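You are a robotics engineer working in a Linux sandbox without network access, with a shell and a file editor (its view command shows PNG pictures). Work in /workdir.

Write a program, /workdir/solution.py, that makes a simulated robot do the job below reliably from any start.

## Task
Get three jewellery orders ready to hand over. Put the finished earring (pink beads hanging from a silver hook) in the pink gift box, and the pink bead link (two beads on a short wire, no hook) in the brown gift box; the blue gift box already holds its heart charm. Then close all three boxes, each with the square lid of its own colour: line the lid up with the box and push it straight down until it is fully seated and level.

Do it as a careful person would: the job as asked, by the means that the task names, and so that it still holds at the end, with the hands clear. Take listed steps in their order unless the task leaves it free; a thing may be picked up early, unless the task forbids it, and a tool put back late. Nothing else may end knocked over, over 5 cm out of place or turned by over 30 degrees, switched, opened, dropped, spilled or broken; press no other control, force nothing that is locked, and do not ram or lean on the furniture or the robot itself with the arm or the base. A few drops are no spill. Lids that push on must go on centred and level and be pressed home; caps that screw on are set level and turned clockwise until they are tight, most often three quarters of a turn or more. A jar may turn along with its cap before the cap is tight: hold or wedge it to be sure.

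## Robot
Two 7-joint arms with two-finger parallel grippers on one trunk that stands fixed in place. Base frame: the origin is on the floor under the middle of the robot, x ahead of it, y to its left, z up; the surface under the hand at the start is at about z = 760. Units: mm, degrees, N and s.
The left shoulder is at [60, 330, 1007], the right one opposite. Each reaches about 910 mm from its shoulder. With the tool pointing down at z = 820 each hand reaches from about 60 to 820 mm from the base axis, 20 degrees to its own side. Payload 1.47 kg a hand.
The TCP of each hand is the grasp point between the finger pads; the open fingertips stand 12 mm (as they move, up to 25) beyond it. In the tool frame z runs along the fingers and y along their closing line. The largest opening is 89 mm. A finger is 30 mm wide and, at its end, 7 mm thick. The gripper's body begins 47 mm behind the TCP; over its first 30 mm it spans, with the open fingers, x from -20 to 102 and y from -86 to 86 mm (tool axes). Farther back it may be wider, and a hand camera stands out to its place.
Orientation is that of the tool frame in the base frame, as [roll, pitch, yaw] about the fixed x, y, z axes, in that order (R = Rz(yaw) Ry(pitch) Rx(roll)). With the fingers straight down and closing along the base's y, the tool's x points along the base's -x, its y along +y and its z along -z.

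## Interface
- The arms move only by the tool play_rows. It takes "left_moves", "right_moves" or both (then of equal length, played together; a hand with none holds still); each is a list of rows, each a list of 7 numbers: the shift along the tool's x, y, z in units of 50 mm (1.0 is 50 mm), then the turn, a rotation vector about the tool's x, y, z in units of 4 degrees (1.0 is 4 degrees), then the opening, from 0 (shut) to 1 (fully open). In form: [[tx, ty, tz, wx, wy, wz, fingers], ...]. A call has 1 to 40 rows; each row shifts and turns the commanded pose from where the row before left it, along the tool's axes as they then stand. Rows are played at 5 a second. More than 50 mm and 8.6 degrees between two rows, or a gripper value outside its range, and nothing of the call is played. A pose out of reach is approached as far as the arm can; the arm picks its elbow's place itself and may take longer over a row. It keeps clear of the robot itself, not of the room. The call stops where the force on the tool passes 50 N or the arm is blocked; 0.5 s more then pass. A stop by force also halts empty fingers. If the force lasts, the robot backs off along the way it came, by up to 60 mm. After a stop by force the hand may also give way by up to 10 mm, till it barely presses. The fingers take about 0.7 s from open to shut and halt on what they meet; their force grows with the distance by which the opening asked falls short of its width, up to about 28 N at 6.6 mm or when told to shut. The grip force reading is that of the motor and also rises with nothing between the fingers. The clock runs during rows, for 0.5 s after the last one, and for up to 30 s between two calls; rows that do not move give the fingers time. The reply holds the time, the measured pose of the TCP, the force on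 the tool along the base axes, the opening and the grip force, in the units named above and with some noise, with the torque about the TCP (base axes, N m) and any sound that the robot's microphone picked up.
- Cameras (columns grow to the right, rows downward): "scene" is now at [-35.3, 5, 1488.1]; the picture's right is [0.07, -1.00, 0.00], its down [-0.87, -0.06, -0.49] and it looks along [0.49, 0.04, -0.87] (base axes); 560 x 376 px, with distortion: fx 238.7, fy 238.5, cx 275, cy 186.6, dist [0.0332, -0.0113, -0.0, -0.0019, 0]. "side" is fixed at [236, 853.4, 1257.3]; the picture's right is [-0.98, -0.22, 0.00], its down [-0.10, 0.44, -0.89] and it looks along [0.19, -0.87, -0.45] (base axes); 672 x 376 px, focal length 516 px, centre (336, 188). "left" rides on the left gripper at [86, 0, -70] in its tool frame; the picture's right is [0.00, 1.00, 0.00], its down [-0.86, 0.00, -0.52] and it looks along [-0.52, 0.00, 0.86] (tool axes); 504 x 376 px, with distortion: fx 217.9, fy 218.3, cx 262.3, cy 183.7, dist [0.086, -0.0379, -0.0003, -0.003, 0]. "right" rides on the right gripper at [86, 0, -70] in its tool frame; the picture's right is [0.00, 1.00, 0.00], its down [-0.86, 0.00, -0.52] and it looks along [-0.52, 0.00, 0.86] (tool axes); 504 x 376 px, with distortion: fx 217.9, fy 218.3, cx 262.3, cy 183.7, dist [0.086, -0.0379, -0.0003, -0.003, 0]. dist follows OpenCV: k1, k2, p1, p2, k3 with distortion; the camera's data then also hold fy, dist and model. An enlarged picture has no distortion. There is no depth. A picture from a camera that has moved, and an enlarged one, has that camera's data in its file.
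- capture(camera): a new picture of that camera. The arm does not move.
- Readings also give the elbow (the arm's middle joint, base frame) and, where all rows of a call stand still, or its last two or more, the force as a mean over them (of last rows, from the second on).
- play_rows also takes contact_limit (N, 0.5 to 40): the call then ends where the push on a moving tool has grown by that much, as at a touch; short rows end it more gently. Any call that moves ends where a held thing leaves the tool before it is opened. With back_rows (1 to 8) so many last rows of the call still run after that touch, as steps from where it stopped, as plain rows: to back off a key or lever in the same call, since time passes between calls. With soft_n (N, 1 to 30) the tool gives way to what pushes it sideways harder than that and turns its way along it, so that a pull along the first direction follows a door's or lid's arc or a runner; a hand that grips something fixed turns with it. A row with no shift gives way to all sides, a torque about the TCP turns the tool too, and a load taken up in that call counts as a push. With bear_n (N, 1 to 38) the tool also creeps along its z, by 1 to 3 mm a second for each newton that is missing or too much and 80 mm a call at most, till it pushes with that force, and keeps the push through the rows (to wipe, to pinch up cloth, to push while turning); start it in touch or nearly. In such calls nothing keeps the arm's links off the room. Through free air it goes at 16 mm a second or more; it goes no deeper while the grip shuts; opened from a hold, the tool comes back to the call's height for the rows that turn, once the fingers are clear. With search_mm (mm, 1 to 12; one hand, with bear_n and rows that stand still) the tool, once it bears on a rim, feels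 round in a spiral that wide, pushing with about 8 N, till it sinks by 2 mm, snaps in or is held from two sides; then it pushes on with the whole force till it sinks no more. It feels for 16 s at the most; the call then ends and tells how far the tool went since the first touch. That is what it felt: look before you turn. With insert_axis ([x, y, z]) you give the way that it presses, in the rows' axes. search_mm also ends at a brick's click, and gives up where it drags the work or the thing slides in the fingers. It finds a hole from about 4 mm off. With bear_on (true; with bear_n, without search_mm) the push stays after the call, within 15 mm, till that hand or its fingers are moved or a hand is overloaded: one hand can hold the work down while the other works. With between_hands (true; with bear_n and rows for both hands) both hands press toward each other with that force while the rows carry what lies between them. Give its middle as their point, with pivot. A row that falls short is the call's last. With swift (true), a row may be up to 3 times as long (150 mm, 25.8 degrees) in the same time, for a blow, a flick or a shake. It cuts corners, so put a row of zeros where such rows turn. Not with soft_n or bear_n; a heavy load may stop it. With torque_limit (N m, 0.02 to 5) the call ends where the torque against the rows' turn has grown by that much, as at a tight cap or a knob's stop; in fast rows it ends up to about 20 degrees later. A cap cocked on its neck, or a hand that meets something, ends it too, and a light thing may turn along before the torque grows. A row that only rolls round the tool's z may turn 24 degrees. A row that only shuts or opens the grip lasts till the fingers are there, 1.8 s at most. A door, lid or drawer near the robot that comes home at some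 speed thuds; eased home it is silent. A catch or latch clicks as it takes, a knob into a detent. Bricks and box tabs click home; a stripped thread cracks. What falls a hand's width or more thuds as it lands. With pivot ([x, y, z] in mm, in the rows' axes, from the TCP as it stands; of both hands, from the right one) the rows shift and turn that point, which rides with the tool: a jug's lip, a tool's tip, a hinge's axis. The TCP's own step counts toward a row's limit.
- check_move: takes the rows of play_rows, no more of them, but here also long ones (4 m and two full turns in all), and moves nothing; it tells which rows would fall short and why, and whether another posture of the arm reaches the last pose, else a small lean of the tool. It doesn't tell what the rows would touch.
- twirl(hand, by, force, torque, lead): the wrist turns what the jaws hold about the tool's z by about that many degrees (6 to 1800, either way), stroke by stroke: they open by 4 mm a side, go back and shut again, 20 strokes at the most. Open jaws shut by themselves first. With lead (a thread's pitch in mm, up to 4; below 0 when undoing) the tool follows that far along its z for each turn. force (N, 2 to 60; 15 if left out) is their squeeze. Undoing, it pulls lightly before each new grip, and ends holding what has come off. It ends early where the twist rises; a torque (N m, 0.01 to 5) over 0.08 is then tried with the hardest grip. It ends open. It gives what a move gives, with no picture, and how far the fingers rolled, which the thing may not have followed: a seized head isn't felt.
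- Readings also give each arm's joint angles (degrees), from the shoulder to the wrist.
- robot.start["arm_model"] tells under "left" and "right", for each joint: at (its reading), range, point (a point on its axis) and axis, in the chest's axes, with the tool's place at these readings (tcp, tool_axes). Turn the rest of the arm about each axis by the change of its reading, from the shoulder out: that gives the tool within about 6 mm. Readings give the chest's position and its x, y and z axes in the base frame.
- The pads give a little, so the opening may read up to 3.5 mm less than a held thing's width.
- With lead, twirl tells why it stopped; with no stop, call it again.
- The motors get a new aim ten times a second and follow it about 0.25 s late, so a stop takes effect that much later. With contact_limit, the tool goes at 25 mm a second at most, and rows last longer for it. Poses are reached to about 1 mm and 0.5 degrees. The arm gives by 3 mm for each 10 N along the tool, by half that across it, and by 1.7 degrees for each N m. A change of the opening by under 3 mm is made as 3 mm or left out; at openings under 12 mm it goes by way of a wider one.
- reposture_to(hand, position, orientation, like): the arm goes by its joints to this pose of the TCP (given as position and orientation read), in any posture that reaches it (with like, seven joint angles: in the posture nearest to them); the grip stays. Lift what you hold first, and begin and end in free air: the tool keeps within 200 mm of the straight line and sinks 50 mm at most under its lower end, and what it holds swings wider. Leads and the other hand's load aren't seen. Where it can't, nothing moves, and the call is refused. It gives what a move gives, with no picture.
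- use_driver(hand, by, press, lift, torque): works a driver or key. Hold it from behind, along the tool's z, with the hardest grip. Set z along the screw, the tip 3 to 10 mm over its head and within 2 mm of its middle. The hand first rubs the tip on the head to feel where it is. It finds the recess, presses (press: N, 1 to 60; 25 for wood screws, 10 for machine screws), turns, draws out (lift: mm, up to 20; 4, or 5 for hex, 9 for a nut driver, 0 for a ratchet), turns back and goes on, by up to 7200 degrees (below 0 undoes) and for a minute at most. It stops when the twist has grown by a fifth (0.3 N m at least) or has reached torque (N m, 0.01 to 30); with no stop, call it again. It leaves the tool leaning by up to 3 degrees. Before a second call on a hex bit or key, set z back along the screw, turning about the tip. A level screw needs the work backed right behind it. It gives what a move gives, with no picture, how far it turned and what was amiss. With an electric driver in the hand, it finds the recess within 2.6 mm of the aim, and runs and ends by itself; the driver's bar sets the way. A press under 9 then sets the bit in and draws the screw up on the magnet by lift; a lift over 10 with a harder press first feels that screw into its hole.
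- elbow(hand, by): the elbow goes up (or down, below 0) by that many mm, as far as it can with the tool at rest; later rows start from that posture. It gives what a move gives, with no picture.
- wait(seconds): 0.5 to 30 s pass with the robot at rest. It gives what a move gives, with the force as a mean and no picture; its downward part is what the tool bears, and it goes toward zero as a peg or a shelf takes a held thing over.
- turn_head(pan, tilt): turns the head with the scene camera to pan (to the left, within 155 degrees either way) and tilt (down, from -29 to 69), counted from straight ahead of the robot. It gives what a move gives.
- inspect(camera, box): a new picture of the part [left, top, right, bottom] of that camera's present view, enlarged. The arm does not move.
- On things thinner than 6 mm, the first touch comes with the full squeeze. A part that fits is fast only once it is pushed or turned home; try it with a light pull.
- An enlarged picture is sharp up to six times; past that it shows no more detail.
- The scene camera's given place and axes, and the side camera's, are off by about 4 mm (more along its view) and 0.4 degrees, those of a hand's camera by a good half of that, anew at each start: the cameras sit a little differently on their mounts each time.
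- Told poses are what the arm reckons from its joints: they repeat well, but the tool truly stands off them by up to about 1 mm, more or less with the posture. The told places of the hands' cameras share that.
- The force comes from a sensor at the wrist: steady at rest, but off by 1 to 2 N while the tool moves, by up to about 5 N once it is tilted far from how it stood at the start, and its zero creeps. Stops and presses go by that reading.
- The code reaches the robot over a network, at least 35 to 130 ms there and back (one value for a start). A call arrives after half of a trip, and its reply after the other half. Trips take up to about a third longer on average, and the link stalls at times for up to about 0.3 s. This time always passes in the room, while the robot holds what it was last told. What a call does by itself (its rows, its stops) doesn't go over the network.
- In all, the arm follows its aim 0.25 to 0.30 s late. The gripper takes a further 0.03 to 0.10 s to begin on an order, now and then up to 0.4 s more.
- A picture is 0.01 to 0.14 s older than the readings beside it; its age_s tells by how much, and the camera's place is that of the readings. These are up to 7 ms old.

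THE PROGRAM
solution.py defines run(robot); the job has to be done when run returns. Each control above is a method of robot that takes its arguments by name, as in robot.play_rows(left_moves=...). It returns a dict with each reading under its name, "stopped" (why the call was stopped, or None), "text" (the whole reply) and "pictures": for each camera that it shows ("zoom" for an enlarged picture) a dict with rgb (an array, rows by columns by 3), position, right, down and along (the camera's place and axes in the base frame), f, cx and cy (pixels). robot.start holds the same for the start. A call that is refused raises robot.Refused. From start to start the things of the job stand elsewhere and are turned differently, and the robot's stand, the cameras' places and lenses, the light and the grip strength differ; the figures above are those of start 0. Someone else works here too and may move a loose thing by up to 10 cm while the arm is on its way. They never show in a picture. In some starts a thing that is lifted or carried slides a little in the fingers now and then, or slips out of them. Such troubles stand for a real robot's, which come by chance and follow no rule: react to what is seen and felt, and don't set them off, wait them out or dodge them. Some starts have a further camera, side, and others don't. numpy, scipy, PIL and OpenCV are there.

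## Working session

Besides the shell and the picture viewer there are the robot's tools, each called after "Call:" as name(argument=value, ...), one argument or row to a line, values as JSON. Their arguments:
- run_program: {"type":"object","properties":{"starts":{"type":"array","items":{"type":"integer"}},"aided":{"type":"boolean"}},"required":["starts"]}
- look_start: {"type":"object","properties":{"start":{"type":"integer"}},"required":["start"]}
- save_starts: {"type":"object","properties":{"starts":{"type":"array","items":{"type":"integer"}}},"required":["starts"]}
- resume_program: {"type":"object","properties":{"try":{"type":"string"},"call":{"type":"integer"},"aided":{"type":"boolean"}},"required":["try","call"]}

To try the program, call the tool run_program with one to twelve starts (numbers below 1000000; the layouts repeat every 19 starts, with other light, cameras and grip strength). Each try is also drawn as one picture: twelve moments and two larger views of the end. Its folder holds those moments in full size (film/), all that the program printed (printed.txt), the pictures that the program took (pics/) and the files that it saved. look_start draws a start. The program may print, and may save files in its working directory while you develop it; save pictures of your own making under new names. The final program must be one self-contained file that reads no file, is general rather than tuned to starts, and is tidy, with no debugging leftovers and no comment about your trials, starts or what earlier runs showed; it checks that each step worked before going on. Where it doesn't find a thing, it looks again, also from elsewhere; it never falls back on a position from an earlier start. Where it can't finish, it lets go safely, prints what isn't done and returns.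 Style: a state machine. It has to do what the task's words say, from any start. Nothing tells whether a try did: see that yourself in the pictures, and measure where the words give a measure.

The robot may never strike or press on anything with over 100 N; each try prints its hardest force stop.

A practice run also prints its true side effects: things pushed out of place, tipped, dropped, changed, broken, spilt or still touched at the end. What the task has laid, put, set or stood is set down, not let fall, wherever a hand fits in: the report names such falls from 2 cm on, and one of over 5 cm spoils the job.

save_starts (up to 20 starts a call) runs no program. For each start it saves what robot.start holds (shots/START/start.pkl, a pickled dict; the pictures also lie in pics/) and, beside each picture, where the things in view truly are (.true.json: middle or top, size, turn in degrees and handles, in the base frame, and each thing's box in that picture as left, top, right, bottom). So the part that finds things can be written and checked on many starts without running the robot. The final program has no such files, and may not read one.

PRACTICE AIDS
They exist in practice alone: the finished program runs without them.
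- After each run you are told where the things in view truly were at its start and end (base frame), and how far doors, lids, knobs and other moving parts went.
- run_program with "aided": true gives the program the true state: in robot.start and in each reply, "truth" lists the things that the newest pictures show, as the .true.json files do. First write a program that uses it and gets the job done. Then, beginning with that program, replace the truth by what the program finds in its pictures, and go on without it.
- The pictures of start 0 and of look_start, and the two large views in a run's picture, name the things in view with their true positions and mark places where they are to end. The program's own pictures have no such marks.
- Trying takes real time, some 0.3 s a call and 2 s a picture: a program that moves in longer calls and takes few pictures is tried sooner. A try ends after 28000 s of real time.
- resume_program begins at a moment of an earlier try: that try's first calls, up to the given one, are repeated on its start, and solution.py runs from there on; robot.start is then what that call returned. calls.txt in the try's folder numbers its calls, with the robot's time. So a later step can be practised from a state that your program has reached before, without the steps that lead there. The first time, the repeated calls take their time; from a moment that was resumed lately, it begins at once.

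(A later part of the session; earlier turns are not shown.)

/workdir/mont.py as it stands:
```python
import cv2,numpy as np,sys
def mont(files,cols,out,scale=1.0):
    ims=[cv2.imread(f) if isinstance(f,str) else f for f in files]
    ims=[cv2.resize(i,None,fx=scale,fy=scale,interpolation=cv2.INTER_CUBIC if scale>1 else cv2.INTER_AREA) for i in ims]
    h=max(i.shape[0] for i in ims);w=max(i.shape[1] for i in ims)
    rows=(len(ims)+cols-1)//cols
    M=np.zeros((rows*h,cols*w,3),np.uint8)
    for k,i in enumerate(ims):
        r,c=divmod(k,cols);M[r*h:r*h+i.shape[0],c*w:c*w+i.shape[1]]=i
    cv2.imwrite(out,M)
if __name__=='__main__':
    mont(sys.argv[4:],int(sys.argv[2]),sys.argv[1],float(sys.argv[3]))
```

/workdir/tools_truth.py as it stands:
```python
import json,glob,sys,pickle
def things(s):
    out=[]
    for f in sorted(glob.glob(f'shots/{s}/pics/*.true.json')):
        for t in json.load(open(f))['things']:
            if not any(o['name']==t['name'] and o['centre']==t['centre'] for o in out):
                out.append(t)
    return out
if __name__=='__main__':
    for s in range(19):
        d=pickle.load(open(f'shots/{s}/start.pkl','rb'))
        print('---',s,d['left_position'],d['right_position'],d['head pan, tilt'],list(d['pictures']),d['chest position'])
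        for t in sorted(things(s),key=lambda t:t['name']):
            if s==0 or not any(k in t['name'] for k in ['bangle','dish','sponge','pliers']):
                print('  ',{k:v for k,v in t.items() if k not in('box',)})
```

Call:
run_program(
  starts=[11,12,13,14,15,16,17,18,19],
  aided=true,
)

```text
start 11: the program ran to its end; ended at 29 s after 32 calls; force stops 0; side effects: none; picture: runs/006_start11/film.png
truly, at the start (base frame, mm): gift box middle [356.0, -111.0, 773.0], turned 22.0 degrees; gift box middle [473.0, -60.0, 773.0], turned -84.0 degrees; gift box lid middle [480.0, -372.0, 766.0], turned -113.0 degrees; gift box lid middle [347.0, -237.0, 766.0], turned 131.0 degrees; gift box lid middle [575.0, 484.0, 766.0], turned -17.0 degrees; gift box middle [480.0, 110.0, 773.0], turned -90.0 degrees; kitchen scale tare button middle [574.0, 615.0, 779.0], slid to -0.0 (shut 0.0, open 2.0); kitchen scale middle [660.0, 670.0, 769.0], turned -90.0 degrees; sorting dish middle [710.0, 470.0, 772.0], turned -90.0 degrees; sorting dish middle [630.0, 380.0, 772.0], turned -90.0 degrees; teardrop pendant mould middle [800.0, 580.0, 764.0], turned -90.0 degrees; sorting dish middle [650.0, -200.0, 772.0], turned -90.0 degrees; round-nose pliers handle middle [582.0, -55.0, 766.0], turned to -0.0 degrees (shut 0.0, open 15.0); round-nose pliers middle [607.0, -52.0, 766.0], turned -90.0 degrees
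truly, at the end (base frame, mm): gift box middle [360.0, -59.0, 773.0], turned 21.0 degrees; gift box middle [473.0, -60.0, 773.0], turned -84.0 degrees; gift box lid middle [480.0, -372.0, 766.0], turned -113.0 degrees; gift box lid middle [347.0, -237.0, 766.0], turned 131.0 degrees; gift box lid middle [575.0, 484.0, 766.0], turned -17.0 degrees; gift box middle [480.0, 110.0, 773.0], turned -90.0 degrees; sorting dish middle [630.0, 380.0, 772.0], turned -90.0 degrees; head pin middle [618.0, 264.0, 761.0], turned 160.0 degrees; head pin middle [622.0, 264.0, 761.0], turned 164.0 degrees; head pin middle [626.0, 263.0, 761.0], turned 169.0 degrees; head pin middle [635.0, 266.0, 761.0], turned 178.0 degrees; head pin middle [631.0, 263.0, 761.0], turned 174.0 degrees; head pin middle [639.0, 263.0, 761.0], turned -178.0 degrees; head pin middle [643.0, 264.0, 761.0], turned -174.0 degrees; head pin middle [651.0, 265.0, 761.0], turned -165.0 degrees; head pin middle [647.0, 263.0, 761.0], turned -169.0 degrees
truly, parts that move: kitchen scale tare button slides from 0 (shut) to 2 (open) mm: -0 at the start, -0 to -0 on the way, -0 at the end; round-nose pliers handle turns from 0 (shut) to 15 (open) degrees: -0 at the start, -0 to -0 on the way, -0 at the end; cleaner time key slides from 0 (shut) to 2 (open) mm: -0 at the start, -0 to -0 on the way, -0 at the end; flat-nose pliers handle turns from 0 (shut) to 24 (open) degrees: -0 at the start, -0 to -0 on the way, -0 at the end

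start 12: the program ran to its end; ended at 39 s after 32 calls; force stops 0; side effects: none; picture: runs/006_start12/film.png
truly, at the start (base frame, mm): gift box middle [452.0, 15.0, 773.0], turned 161.0 degrees; gift box middle [623.0, 34.0, 773.0], turned 118.0 degrees; gift box lid middle [684.0, -315.0, 766.0], turned -121.0 degrees; gift box lid middle [487.0, -287.0, 766.0], turned -166.0 degrees; gift box lid middle [542.0, 495.0, 766.0], turned -19.0 degrees; gift box middle [580.0, 160.0, 773.0], turned -90.0 degrees; heart charm middle [589.0, 160.0, 762.0], turned -90.0 degrees; round-nose pliers handle middle [682.0, -5.0, 766.0], turned to -0.0 degrees (shut 0.0, open 15.0)
truly, at the end (base frame, mm): gift box middle [452.0, 15.0, 773.0], turned 161.0 degrees; gift box middle [623.0, 34.0, 773.0], turned 118.0 degrees; gift box lid middle [678.0, -260.0, 766.0], turned -123.0 degrees; gift box lid middle [487.0, -287.0, 766.0], turned -166.0 degrees; gift box lid middle [542.0, 495.0, 766.0], turned -19.0 degrees; gift box middle [580.0, 160.0, 773.0], turned -90.0 degrees; heart charm middle [589.0, 160.0, 762.0], turned -90.0 degrees; round-nose pliers handle middle [682.0, -5.0, 766.0], turned to -0.0 degrees (shut 0.0, open 15.0); round-nose pliers middle [707.0, -2.0, 766.0], turned -90.0 degrees; sorting dish middle [730.0, 430.0, 772.0], turned -90.0 degrees; flat-nose pliers handle middle [884.0, 75.0, 764.0], turned to -0.0 degrees (shut 0.0, open 24.0); flat-nose pliers middle [889.0, 36.0, 765.0], turned -90.0 degrees; sorting dish middle [750.0, -150.0, 772.0], turned -90.0 degrees; bead tub lid middle [951.0, 242.0, 764.0], turned -90.0 degrees; phone middle [922.0, -54.0, 764.0], turned -105.0 degrees; sorting dish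 middle [810.0, 520.0, 772.0], turned -90.0 degrees
truly, parts that move: round-nose pliers handle turns from 0 (shut) to 15 (open) degrees: -0 at the start, -0 to -0 on the way, -0 at the end; cleaner time key slides from 0 (shut) to 2 (open) mm: -0 at the start, -0 to -0 on the way, -0 at the end; cleaner start key slides from 0 (shut) to 2 (open) mm: -0 at the start, -0 to -0 on the way, -0 at the end; top drawer unit drawer slides from 0 (shut) to 455 (open) mm: 0 at the start, 0 to 0 on the way, 0 at the end; flat-nose pliers handle turns from 0 (shut) to 24 (open) degrees: -0 at the start, -0 to -0 on the way, -0 at the end; bead drop turns from -125 (shut) to 125 (open) degrees: -60.6 at the start, -60.6 to -60.6 on the way, -60.6 at the end; kitchen scale tare button slides from 0 (shut) to 2 (open) mm: -0 at the start, -0 to -0 on the way, -0 at the end

start 13: the program ran to its end; ended at 40 s after 32 calls; force stops 0; side effects: none; picture: runs/006_start13/film.png
truly, at the start (base frame, mm): gift box middle [389.0, 26.0, 773.0], turned -91.0 degrees; gift box middle [493.0, -4.0, 773.0], turned 80.0 degrees; gift box lid middle [535.0, -248.0, 766.0], turned -6.0 degrees; gift box lid middle [384.0, -107.0, 766.0], turned 162.0 degrees; gift box lid middle [373.0, 312.0, 766.0], turned -153.0 degrees; gift box middle [480.0, 110.0, 773.0], turned -90.0 degrees; sorting dish middle [650.0, -200.0, 772.0], turned -90.0 degrees; heart charm middle [489.0, 110.0, 762.0], turned -90.0 degrees; round-nose pliers handle middle [582.0, -55.0, 766.0], turned to -0.0 degrees (shut 0.0, open 15.0); round-nose pliers middle [607.0, -52.0, 766.0], turned -90.0 degrees; steel bangle middle [700.0, -285.0, 762.0], turned -90.0 degrees; brass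 bangle middle [670.0, -370.0, 762.0], turned -90.0 degrees; sponge middle [630.0, -480.0, 776.0]
truly, at the end (base frame, mm): gift box middle [389.0, 26.0, 773.0], turned -91.0 degrees; gift box middle [493.0, -4.0, 773.0], turned 80.0 degrees; gift box lid middle [535.0, -248.0, 766.0], turned -6.0 degrees; gift box lid middle [384.0, -107.0, 766.0], turned 162.0 degrees; gift box lid middle [373.0, 312.0, 766.0], turned -153.0 degrees; gift box middle [480.0, 110.0, 773.0], turned -90.0 degrees; heart charm middle [489.0, 110.0, 762.0], turned -90.0 degrees; round-nose pliers handle middle [582.0, -55.0, 766.0], turned to -0.0 degrees (shut 0.0, open 15.0); round-nose pliers middle [607.0, -52.0, 766.0], turned -90.0 degrees; sorting dish middle [630.0, 380.0, 772.0], turned -90.0 degrees; flat-nose pliers handle middle [784.0, 25.0, 764.0], turned to -0.0 degrees (shut 0.0, open 24.0); flat-nose pliers middle [789.0, -14.0, 765.0], turned -90.0 degrees; sorting dish middle [650.0, -200.0, 772.0], turned -90.0 degrees; bead tub lid middle [851.0, 192.0, 764.0], turned -90.0 degrees; phone middle [822.0, -104.0, 764.0], turned -105.0 degrees; sorting dish middle [710.0, 470.0, 772.0], turned -90.0 degrees
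truly, parts that move: round-nose pliers handle turns from 0 (shut) to 15 (open) degrees: -0 at the start, -0 to -0 on the way, -0 at the end; kitchen scale tare button slides from 0 (shut) to 2 (open) mm: -0 at the start, -0 to -0 on the way, -0 at the end; bead drop turns from -125 (shut) to 125 (open) degrees: -60.6 at the start, -60.6 to -60.6 on the way, -60.6 at the end; flat-nose pliers handle turns from 0 (shut) to 24 (open) degrees: -0 at the start, -0 to -0 on the way, -0 at the end

start 14: the program ran to its end; ended at 36 s after 36 calls; force stops 0; side effects: none; picture: runs/006_start14/film.png
truly, at the start (base frame, mm): gift box middle [418.0, -70.0, 773.0], turned 109.0 degrees; gift box middle [376.0, 97.0, 773.0], turned 22.0 degrees; gift box lid middle [552.0, -292.0, 766.0], turned 107.0 degrees; gift box lid middle [530.0, -147.0, 766.0], turned -163.0 degrees; gift box lid middle [434.0, 456.0, 766.0], turned -85.0 degrees; gift box middle [480.0, 110.0, 773.0], turned -90.0 degrees; bead drop middle [369.0, -336.0, 763.0], turned to -60.6 degrees (shut -125.0, open 125.0); round-nose pliers handle middle [582.0, -55.0, 766.0], turned to -0.0 degrees (shut 0.0, open 15.0); round-nose pliers middle [607.0, -52.0, 766.0], turned -90.0 degrees; sorting dish middle [650.0, -200.0, 772.0], turned -90.0 degrees; heart charm middle [489.0, 110.0, 762.0], turned -90.0 degrees; steel bangle middle [700.0, -285.0, 762.0], turned -90.0 degrees; brass bangle middle [670.0, -370.0, 762.0], turned -90.0 degrees
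truly, at the end (base frame, mm): gift box middle [418.0, -70.0, 773.0], turned 109.0 degrees; bead earring middle [370.0, -352.0, 761.0], turned 174.0 degrees; gift box middle [376.0, 97.0, 773.0], turned 22.0 degrees; gift box lid middle [552.0, -292.0, 766.0], turned 107.0 degrees; gift box lid middle [530.0, -147.0, 766.0], turned -163.0 degrees; gift box lid middle [434.0, 456.0, 766.0], turned -85.0 degrees; gift box middle [480.0, 110.0, 773.0], turned -90.0 degrees; heart charm middle [489.0, 110.0, 762.0], turned -90.0 degrees; round-nose pliers handle middle [582.0, -55.0, 766.0], turned to -0.0 degrees (shut 0.0, open 15.0); round-nose pliers middle [607.0, -52.0, 766.0], turned -90.0 degrees; sorting dish middle [630.0, 380.0, 772.0], turned -90.0 degrees; flat-nose pliers handle middle [784.0, 25.0, 764.0], turned to -0.0 degrees (shut 0.0, open 24.0); flat-nose pliers middle [789.0, -14.0, 765.0], turned -90.0 degrees; sorting dish middle [650.0, -200.0, 772.0], turned -90.0 degrees; bead tub lid middle [851.0, 192.0, 764.0], turned -90.0 degrees; phone middle [822.0, -104.0, 764.0], turned -105.0 degrees
truly, parts that move: bead drop turns from -125 (shut) to 125 (open) degrees: -60.6 at the start, -60.6 to -60.6 on the way, -60.6 at the end; round-nose pliers handle turns from 0 (shut) to 15 (open) degrees: -0 at the start, -0 to -0 on the way, -0 at the end; kitchen scale tare button slides from 0 (shut) to 2 (open) mm: -0 at the start, -0 to -0 on the way, -0 at the end; cleaner time key slides from 0 (shut) to 2 (open) mm: -0 at the start, -0 to -0 on the way, -0 at the end; flat-nose pliers handle turns from 0 (shut) to 24 (open) degrees: -0 at the start, -0 to -0 on the way, -0 at the end

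start 15: the program ran to its end; ended at 28 s after 32 calls; force stops 0; side effects: none; picture: runs/006_start15/film.png
truly, at the start (base frame, mm): bead link middle [744.0, 346.0, 763.0], turned -97.0 degrees; gift box middle [409.0, 47.0, 773.0], turned 35.0 degrees; gift box middle [583.0, -32.0, 773.0], turned 160.0 degrees; gift box lid middle [585.0, -344.0, 766.0], turned -160.0 degrees; gift box lid middle [413.0, -100.0, 766.0], turned -172.0 degrees; gift box lid middle [475.0, 233.0, 766.0], turned -133.0 degrees; gift box middle [530.0, 110.0, 773.0], turned -90.0 degrees; round-nose pliers handle middle [632.0, -55.0, 766.0], turned to -0.0 degrees (shut 0.0, open 15.0); sorting dish middle [700.0, -200.0, 772.0], turned -90.0 degrees; round-nose pliers middle [657.0, -52.0, 766.0], turned -90.0 degrees; kitchen scale tare button middle [624.0, 615.0, 779.0], slid to -0.0 (shut 0.0, open 2.0); heart charm middle [539.0, 110.0, 762.0], turned -90.0 degrees
truly, at the end (base frame, mm): bead link middle [744.0, 346.0, 763.0], turned -97.0 degrees; gift box middle [409.0, 47.0, 773.0], turned 35.0 degrees; gift box middle [583.0, -32.0, 773.0], turned 160.0 degrees; gift box lid middle [585.0, -344.0, 766.0], turned -160.0 degrees; gift box lid middle [413.0, -100.0, 766.0], turned -172.0 degrees; gift box lid middle [475.0, 233.0, 766.0], turned -133.0 degrees; gift box middle [530.0, 110.0, 773.0], turned -90.0 degrees; sorting dish middle [680.0, 380.0, 772.0], turned -90.0 degrees; head pin middle [668.0, 264.0, 761.0], turned 160.0 degrees; head pin middle [672.0, 264.0, 761.0], turned 164.0 degrees; head pin middle [676.0, 263.0, 761.0], turned 169.0 degrees; head pin middle [681.0, 263.0, 761.0], turned 174.0 degrees; head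 pin middle [685.0, 266.0, 761.0], turned 178.0 degrees; head pin middle [689.0, 263.0, 761.0], turned -178.0 degrees; head pin middle [693.0, 264.0, 761.0], turned -174.0 degrees; head pin middle [697.0, 263.0, 761.0], turned -169.0 degrees
truly, parts that move: round-nose pliers handle turns from 0 (shut) to 15 (open) degrees: -0 at the start, -0 to -0 on the way, -0 at the end; kitchen scale tare button slides from 0 (shut) to 2 (open) mm: -0 at the start, -0 to -0 on the way, -0 at the end; top drawer unit drawer slides from 0 (shut) to 455 (open) mm: 0 at the start, 0 to 0 on the way, 0 at the end; flat-nose pliers handle turns from 0 (shut) to 24 (open) degrees: -0 at the start, -0 to -0 on the way, -0 at the end; bead drop turns from -125 (shut) to 125 (open) degrees: -60.6 at the start, -60.6 to -60.6 on the way, -60.6 at the end

start 16: the program ran to its end; ended at 38 s after 32 calls; force stops 0; side effects: none; picture: runs/006_start16/film.png
truly, at the start (base frame, mm): gift box middle [269.0, 164.0, 773.0], turned 174.0 degrees; gift box middle [253.0, 57.0, 773.0], turned 113.0 degrees; gift box lid middle [329.0, -269.0, 766.0], turned -12.0 degrees; gift box lid middle [343.0, -167.0, 766.0], turned 175.0 degrees; gift box lid middle [422.0, 306.0, 766.0], turned -180.0 degrees; gift box middle [380.0, 160.0, 773.0], turned -90.0 degrees; heart charm middle [389.0, 160.0, 762.0], turned -90.0 degrees; round-nose pliers handle middle [482.0, -5.0, 766.0], turned to -0.0 degrees (shut 0.0, open 15.0); round-nose pliers middle [507.0, -2.0, 766.0], turned -90.0 degrees; sorting dish middle [550.0, -150.0, 772.0], turned -90.0 degrees; sorting dish middle [530.0, 430.0, 772.0], turned -90.0 degrees; steel bangle middle [600.0,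 -235.0, 762.0], turned -90.0 degrees; flat-nose pliers handle middle [684.0, 75.0, 764.0], turned to -0.0 degrees (shut 0.0, open 24.0); brass bangle middle [570.0, -320.0, 762.0], turned -90.0 degrees; flat-nose pliers middle [689.0, 36.0, 765.0], turned -90.0 degrees; bead tub lid middle [751.0, 242.0, 764.0], turned -90.0 degrees
truly, at the end (base frame, mm): gift box middle [269.0, 164.0, 773.0], turned 174.0 degrees; gift box middle [253.0, 57.0, 773.0], turned 113.0 degrees; gift box lid middle [329.0, -269.0, 766.0], turned -12.0 degrees; gift box lid middle [343.0, -167.0, 766.0], turned 175.0 degrees; gift box lid middle [422.0, 306.0, 766.0], turned -180.0 degrees; gift box middle [380.0, 160.0, 773.0], turned -90.0 degrees; heart charm middle [389.0, 160.0, 762.0], turned -90.0 degrees; round-nose pliers handle middle [482.0, -5.0, 766.0], turned to -0.0 degrees (shut 0.0, open 15.0); round-nose pliers middle [507.0, -2.0, 766.0], turned -90.0 degrees; water jug middle [580.0, -575.0, 832.0], turned -70.0 degrees; sponge middle [530.0, -430.0, 776.0]; sorting dish middle [530.0, 430.0, 772.0], turned -90.0 degrees; sorting dish middle [550.0, -150.0, 772.0], turned -90.0 degrees; flat-nose pliers handle middle [684.0, 75.0, 764.0], turned to -0.0 degrees (shut 0.0, open 24.0); brass bangle middle [570.0, -320.0, 762.0], turned -90.0 degrees; flat-nose pliers middle [689.0, 36.0, 765.0], turned -90.0 degrees
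truly, parts that move: round-nose pliers handle turns from 0 (shut) to 15 (open) degrees: -0 at the start, -0 to -0 on the way, -0 at the end; flat-nose pliers handle turns from 0 (shut) to 24 (open) degrees: -0 at the start, -0 to -0 on the way, -0 at the end; kitchen scale tare button slides from 0 (shut) to 2 (open) mm: -0 at the start, -0 to -0 on the way, -0 at the end

start 17: the program ran to its end; ended at 40 s after 36 calls; force stops 0; side effects: none; picture: runs/006_start17/film.png
truly, at the start (base frame, mm): bead link middle [526.0, 210.0, 763.0], turned -75.0 degrees; gift box middle [377.0, -22.0, 773.0], turned -164.0 degrees; gift box middle [386.0, 106.0, 773.0], turned -160.0 degrees; gift box lid middle [511.0, -161.0, 766.0], turned 150.0 degrees; gift box lid middle [369.0, -228.0, 766.0], turned 72.0 degrees; gift box lid middle [408.0, 376.0, 766.0], turned 119.0 degrees; gift box middle [480.0, 110.0, 773.0], turned -90.0 degrees; round-nose pliers handle middle [582.0, -55.0, 766.0], turned to -0.0 degrees (shut 0.0, open 15.0); round-nose pliers middle [607.0, -52.0, 766.0], turned -90.0 degrees; sorting dish middle [650.0, -200.0, 772.0], turned -90.0 degrees; heart charm middle [489.0, 110.0, 762.0], turned -90.0 degrees; bead drop middle [530.0, -420.0, 763.0], turned to -60.6 degrees (shut -125.0, open 125.0); steel bangle middle [700.0, -285.0, 762.0], turned -90.0 degrees; brass bangle middle [670.0, -370.0, 762.0], turned -90.0 degrees; sorting dish middle [630.0, 380.0, 772.0], turned -90.0 degrees; sponge middle [630.0, -480.0, 776.0]
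truly, at the end (base frame, mm): gift box middle [377.0, -22.0, 773.0], turned -164.0 degrees; bead earring middle [518.0, -409.0, 761.0], turned 39.0 degrees; gift box middle [386.0, 106.0, 773.0], turned -160.0 degrees; gift box lid middle [511.0, -161.0, 766.0], turned 150.0 degrees; gift box lid middle [369.0, -228.0, 766.0], turned 72.0 degrees; gift box lid middle [408.0, 376.0, 766.0], turned 119.0 degrees; gift box middle [480.0, 110.0, 773.0], turned -90.0 degrees; heart charm middle [489.0, 110.0, 762.0], turned -90.0 degrees; round-nose pliers handle middle [582.0, -55.0, 766.0], turned to -0.0 degrees (shut 0.0, open 15.0); round-nose pliers middle [607.0, -52.0, 766.0], turned -90.0 degrees; sorting dish middle [630.0, 380.0, 772.0], turned -90.0 degrees; flat-nose pliers handle middle [784.0, 25.0, 764.0], turned to -0.0 degrees (shut 0.0, open 24.0); flat-nose pliers middle [789.0, -14.0, 765.0], turned -90.0 degrees; sorting dish middle [650.0, -200.0, 772.0], turned -90.0 degrees; heart charm middle [810.0, -41.0, 770.0], turned -172.0 degrees; heart charm middle [803.0, -72.0, 770.0], turned 25.0 degrees
truly, parts that move: round-nose pliers handle turns from 0 (shut) to 15 (open) degrees: -0 at the start, -0 to -0 on the way, -0 at the end; bead drop turns from -125 (shut) to 125 (open) degrees: -60.6 at the start, -60.6 to -60.6 on the way, -60.6 at the end; kitchen scale tare button slides from 0 (shut) to 2 (open) mm: -0 at the start, -0 to -0 on the way, -0 at the end; cleaner time key slides from 0 (shut) to 2 (open) mm: -0 at the start, -0 to -0 on the way, -0 at the end; flat-nose pliers handle turns from 0 (shut) to 24 (open) degrees: -0 at the start, -0 to -0 on the way, -0 at the end

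start 18: the program ran to its end; ended at 42 s after 36 calls; force stops 0; side effects: none; picture: runs/006_start18/film.png
truly, at the start (base frame, mm): gift box middle [380.0, 30.0, 773.0], turned 17.0 degrees; gift box middle [514.0, -72.0, 773.0], turned 26.0 degrees; gift box lid middle [340.0, -74.0, 766.0], turned 7.0 degrees; gift box lid middle [522.0, -343.0, 766.0], turned 162.0 degrees; gift box lid middle [492.0, 309.0, 766.0], turned 16.0 degrees; gift box middle [480.0, 60.0, 773.0], turned -90.0 degrees; heart charm middle [489.0, 60.0, 762.0], turned -90.0 degrees; bead drop middle [408.0, -332.0, 763.0], turned to -60.6 degrees (shut -125.0, open 125.0); round-nose pliers handle middle [582.0, -105.0, 766.0], turned to -0.0 degrees (shut 0.0, open 15.0); sorting dish middle [650.0, -250.0, 772.0], turned -90.0 degrees; round-nose pliers middle [607.0, -102.0, 766.0], turned -90.0 degrees; steel bangle middle [700.0, -335.0, 762.0], turned -90.0 degrees
truly, at the end (base frame, mm): gift box middle [380.0, 30.0, 773.0], turned 17.0 degrees; gift box middle [483.0, -136.0, 773.0], turned 31.0 degrees; gift box lid middle [340.0, -74.0, 766.0], turned 7.0 degrees; gift box lid middle [522.0, -343.0, 766.0], turned 162.0 degrees; gift box lid middle [492.0, 309.0, 766.0], turned 16.0 degrees; gift box middle [480.0, 60.0, 773.0], turned -90.0 degrees; heart charm middle [489.0, 60.0, 762.0], turned -90.0 degrees; round-nose pliers handle middle [582.0, -105.0, 766.0], turned to -0.0 degrees (shut 0.0, open 15.0); round-nose pliers middle [607.0, -102.0, 766.0], turned -90.0 degrees; sorting dish middle [630.0, 330.0, 772.0], turned -90.0 degrees; flat-nose pliers handle middle [784.0, -25.0, 764.0], turned to -0.0 degrees (shut 0.0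, open 24.0); flat-nose pliers middle [789.0, -64.0, 765.0], turned -90.0 degrees; bead drop middle [408.0, -332.0, 763.0], turned to -60.6 degrees (shut -125.0, open 125.0); sorting dish middle [650.0, -250.0, 772.0], turned -90.0 degrees; heart charm middle [810.0, -91.0, 770.0], turned -172.0 degrees; heart charm middle [803.0, -122.0, 770.0], turned 25.0 degrees
truly, parts that move: bead drop turns from -125 (shut) to 125 (open) degrees: -60.6 at the start, -60.6 to -60.6 on the way, -60.6 at the end; round-nose pliers handle turns from 0 (shut) to 15 (open) degrees: -0 at the start, -0 to -0 on the way, -0 at the end; kitchen scale tare button slides from 0 (shut) to 2 (open) mm: -0 at the start, -0 to -0 on the way, -0 at the end; cleaner time key slides from 0 (shut) to 2 (open) mm: -0 at the start, -0 to -0 on the way, -0 at the end; flat-nose pliers handle turns from 0 (shut) to 24 (open) degrees: -0 at the start, -0 to -0 on the way, -0 at the end

start 19: the program ran to its end; ended at 34 s after 36 calls; force stops 0; side effects: none; picture: runs/006_start19/film.png
truly, at the start (base frame, mm): gift box middle [344.0, -22.0, 773.0], turned -69.0 degrees; gift box middle [488.0, -68.0, 773.0], turned 152.0 degrees; gift box lid middle [429.0, -323.0, 766.0], turned 111.0 degrees; gift box lid middle [345.0, -160.0, 766.0], turned 160.0 degrees; gift box lid middle [360.0, 162.0, 766.0], turned 70.0 degrees; gift box middle [480.0, 160.0, 773.0], turned -90.0 degrees; heart charm middle [489.0, 160.0, 762.0], turned -90.0 degrees; bead drop middle [529.0, -296.0, 763.0], turned to -60.6 degrees (shut -125.0, open 125.0); round-nose pliers handle middle [582.0, -5.0, 766.0], turned to -0.0 degrees (shut 0.0, open 15.0); round-nose pliers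 middle [607.0, -2.0, 766.0], turned -90.0 degrees; sorting dish middle [650.0, -150.0, 772.0], turned -90.0 degrees; brass bangle middle [670.0, -320.0, 762.0], turned -90.0 degrees; steel bangle middle [700.0, -235.0, 762.0], turned -90.0 degrees; sponge middle [630.0, -430.0, 776.0]; flat-nose pliers handle middle [784.0, 75.0, 764.0], turned to -0.0 degrees (shut 0.0, open 24.0)
truly, at the end (base frame, mm): gift box middle [344.0, -22.0, 773.0], turned -69.0 degrees; gift box middle [488.0, -68.0, 773.0], turned 152.0 degrees; gift box lid middle [429.0, -323.0, 766.0], turned 111.0 degrees; gift box lid middle [345.0, -160.0, 766.0], turned 160.0 degrees; gift box lid middle [360.0, 162.0, 766.0], turned 70.0 degrees; gift box middle [480.0, 160.0, 773.0], turned -90.0 degrees; heart charm middle [489.0, 160.0, 762.0], turned -90.0 degrees; round-nose pliers handle middle [582.0, -5.0, 766.0], turned to -0.0 degrees (shut 0.0, open 15.0); round-nose pliers middle [607.0, -2.0, 766.0], turned -90.0 degrees; sorting dish middle [630.0, 430.0, 772.0], turned -90.0 degrees; flat-nose pliers handle middle [784.0, 75.0, 764.0], turned to -0.0 degrees (shut 0.0, open 24.0); flat-nose pliers middle [789.0, 36.0, 765.0], turned -90.0 degrees; sorting dish middle [650.0, -150.0, 772.0], turned -90.0 degrees; heart charm middle [810.0, 9.0, 770.0], turned -172.0 degrees; heart charm middle [803.0, -22.0, 770.0], turned 25.0 degrees; heart charm middle [817.0, -5.0, 770.0], turned -93.0 degrees
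truly, parts that move: bead drop turns from -125 (shut) to 125 (open) degrees: -60.6 at the start, -60.6 to -60.6 on the way, -60.6 at the end; round-nose pliers handle turns from 0 (shut) to 15 (open) degrees: -0 at the start, -0 to -0 on the way, -0 at the end; flat-nose pliers handle turns from 0 (shut) to 24 (open) degrees: -0 at the start, -0 to -0 on the way, -0 at the end; kitchen scale tare button slides from 0 (shut) to 2 (open) mm: -0 at the start, -0 to -0 on the way, -0 at the end; cleaner time key slides from 0 (shut) to 2 (open) mm: -0 at the start, -0 to -0 on the way, -0 at the end; cleaner start key slides from 0 (shut) to 2 (open) mm: -0 at the start, -0 to -0 on the way, -0 at the end
```

```bash
cd /workdir; cat > data.py <<'E'
import pickle,glob,re,numpy as np
def logs():
    out={}
    for f in glob.glob('runs/00[56]_start*/log.pkl'):
        out[int(re.search(r'start(\d+)',f).group(1))]=pickle.load(open(f,'rb'))
    return dict(sorted(out.items()))
E
python3 - <<'E'
from data import *
from tools_truth import things
for s,L in logs().items():
    d={}
    for t in [t for e in L for t in e['truth']]+things(s%19):
        if t['name'] in('bead link','bead drop'): d.setdefault(t['name'],t['centre'][:2])
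    l=d.get('bead link');e=d.get('bead drop')
    print(s,'link',l,l and int(np.hypot(l[0]-60,l[1]-330)),'ear',e,e and int(np.hypot(e[0]-60,e[1]+330)))
E
python3 - <<'E'
from data import *
from mont import mont
D=logs()
ims=[e['pic']['rgb'][:,:,::-1] for s in (4,6,8,9) for e in [[x for x in D[s] if x['tag']==t][0] for t in ('box_right','lid_left','jewelzoom_left')]]
mont(ims,3,'view/a.png',0.8)
E
```

```text
1 link [592.0, 236.0] 540 ear None None
2 link [749.0, 59.0] 740 ear [527.0, -228.0] 478
3 link [613.0, 21.0] 633 ear [531.0, -256.0] 476
4 link [523.0, 31.0] 551 ear [438.0, -340.0] 378
5 link [527.0, 206.0] 483 ear None None
6 link [554.0, 69.0] 558 ear [468.0, -404.0] 414
7 link [591.0, -3.0] 626 ear [744.0, -356.0] 684
8 link [709.0, 261.0] 652 ear [621.0, -516.0] 591
9 link [646.0, 65.0] 643 ear None None
10 link [731.0, 121.0] 702 ear [537.0, -359.0] 477
11 link [729.0, 125.0] 699 ear None None
12 link [675.0, 207.0] 627 ear [558.0, -136.0] 534
13 link [647.0, -134.0] 748 ear [598.0, -333.0] 538
14 link [574.0, 223.0] 525 ear [369.0, -336.0] 309
15 link [744.0, 346.0] 684 ear [662.0, -122.0] 636
16 link [573.0, 27.0] 595 ear None None
17 link [526.0, 210.0] 481 ear [530.0, -420.0] 478
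18 link [647.0, -75.0] 713 ear [408.0, -332.0] 348
19 link [557.0, 374.0] 498 ear [529.0, -296.0] 470
```

View /workdir/view/a.png

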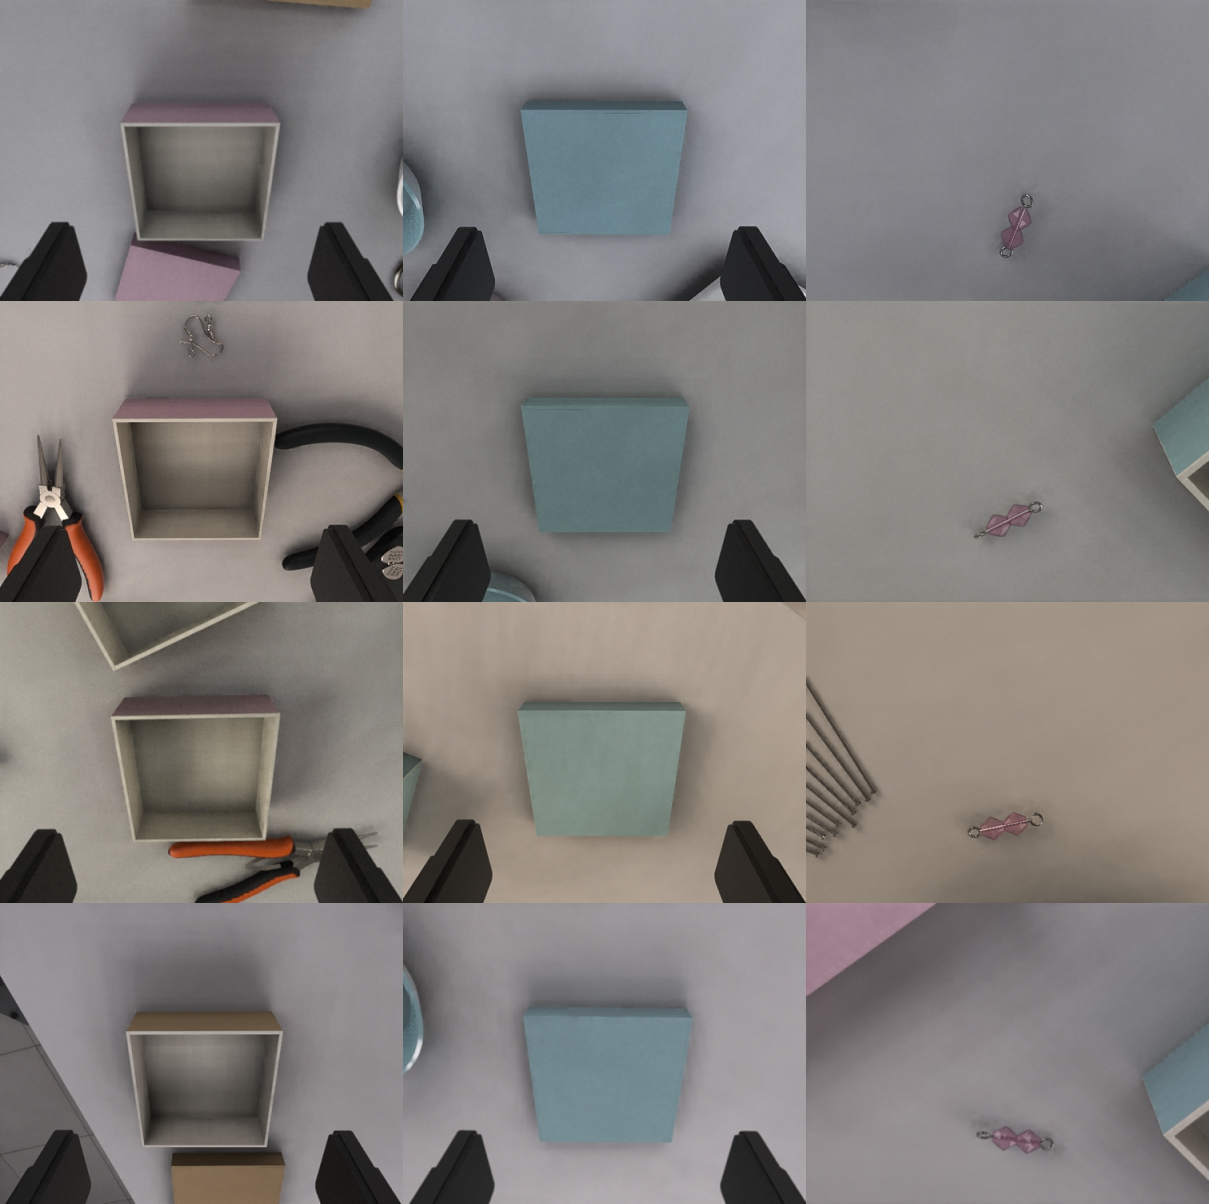

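```bash
cd /workdir
python3 - <<'E'
from data import *
import cv2
D=logs()
def proj(p,P):
    d=np.asarray(P,float)-p['position']
    return np.stack([p['f']*(d@p['right'])/(d@p['along'])+p['cx'],p['f']*(d@p['down'])/(d@p['along'])+p['cy']],-1)
def chroma(rgb):
    l=np.log(rgb.astype(np.float32)+4); return np.dstack([l[...,0]-l[...,1],l[...,2]-l[...,1],l.mean(2)])
for s,L in D.items():
    if s%3: continue
    out=[]
    for e in L:
        if e['tag'] not in('tile','lid_left','lid_right'): continue
        p=e['pic'];c=chroma(cv2.GaussianBlur(p['rgb'],(0,0),2));bg=np.median(c.reshape(-1,3),0)
        for t in e['truth']:
            if t['name']=='gift box lid':
                u,v=proj(p,np.array(t['centre'])+[0,0,6]).astype(int)
                if 10<u<c.shape[1]-10 and 10<v<c.shape[0]-10: out.append((e['tag'][:5],)+tuple(np.round(c[v,u]-bg,2).tolist()))
    seen=[];
    for o in out:
        if not any(q[0]==o[0] and abs(q[1]-o[1])+abs(q[2]-o[2])<.1 for q in seen): seen.append(o)
    print(s,' '.join('%s(%.2f %.2f %.2f)'%o for o in seen))
E
```

```text
3 tile(-0.18 0.03 -0.11) tile(0.16 0.07 0.02) tile(0.14 -0.26 -0.24) lid_r(0.13 -0.27 -0.03) lid_l(-0.19 0.03 -0.17)
6 tile(-0.20 0.04 -0.08) tile(0.16 0.08 0.04) tile(0.15 -0.25 0.13) lid_r(0.16 -0.27 -0.21) lid_l(-0.20 0.03 -0.13)
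9 tile(-0.20 0.03 -0.10) tile(0.15 0.06 0.02) tile(0.15 -0.27 -0.21) lid_r(0.15 -0.27 -0.09) lid_l(-0.19 0.03 -0.08)
12 tile(-0.20 0.03 -0.12) tile(0.15 0.07 -0.09) tile(0.14 -0.27 -0.25) lid_r(0.14 0.07 0.02) lid_l(-0.20 0.02 -0.17)
15 tile(-0.20 0.03 -0.15) tile(0.16 0.09 -0.00) tile(0.17 -0.26 0.19) lid_r(0.16 0.08 0.00)
18 tile(-0.19 0.03 -0.08) tile(0.14 -0.26 -0.15) tile(0.14 0.07 0.47) lid_r(0.14 -0.27 -0.24) lid_l(-0.20 0.02 -0.15)
```

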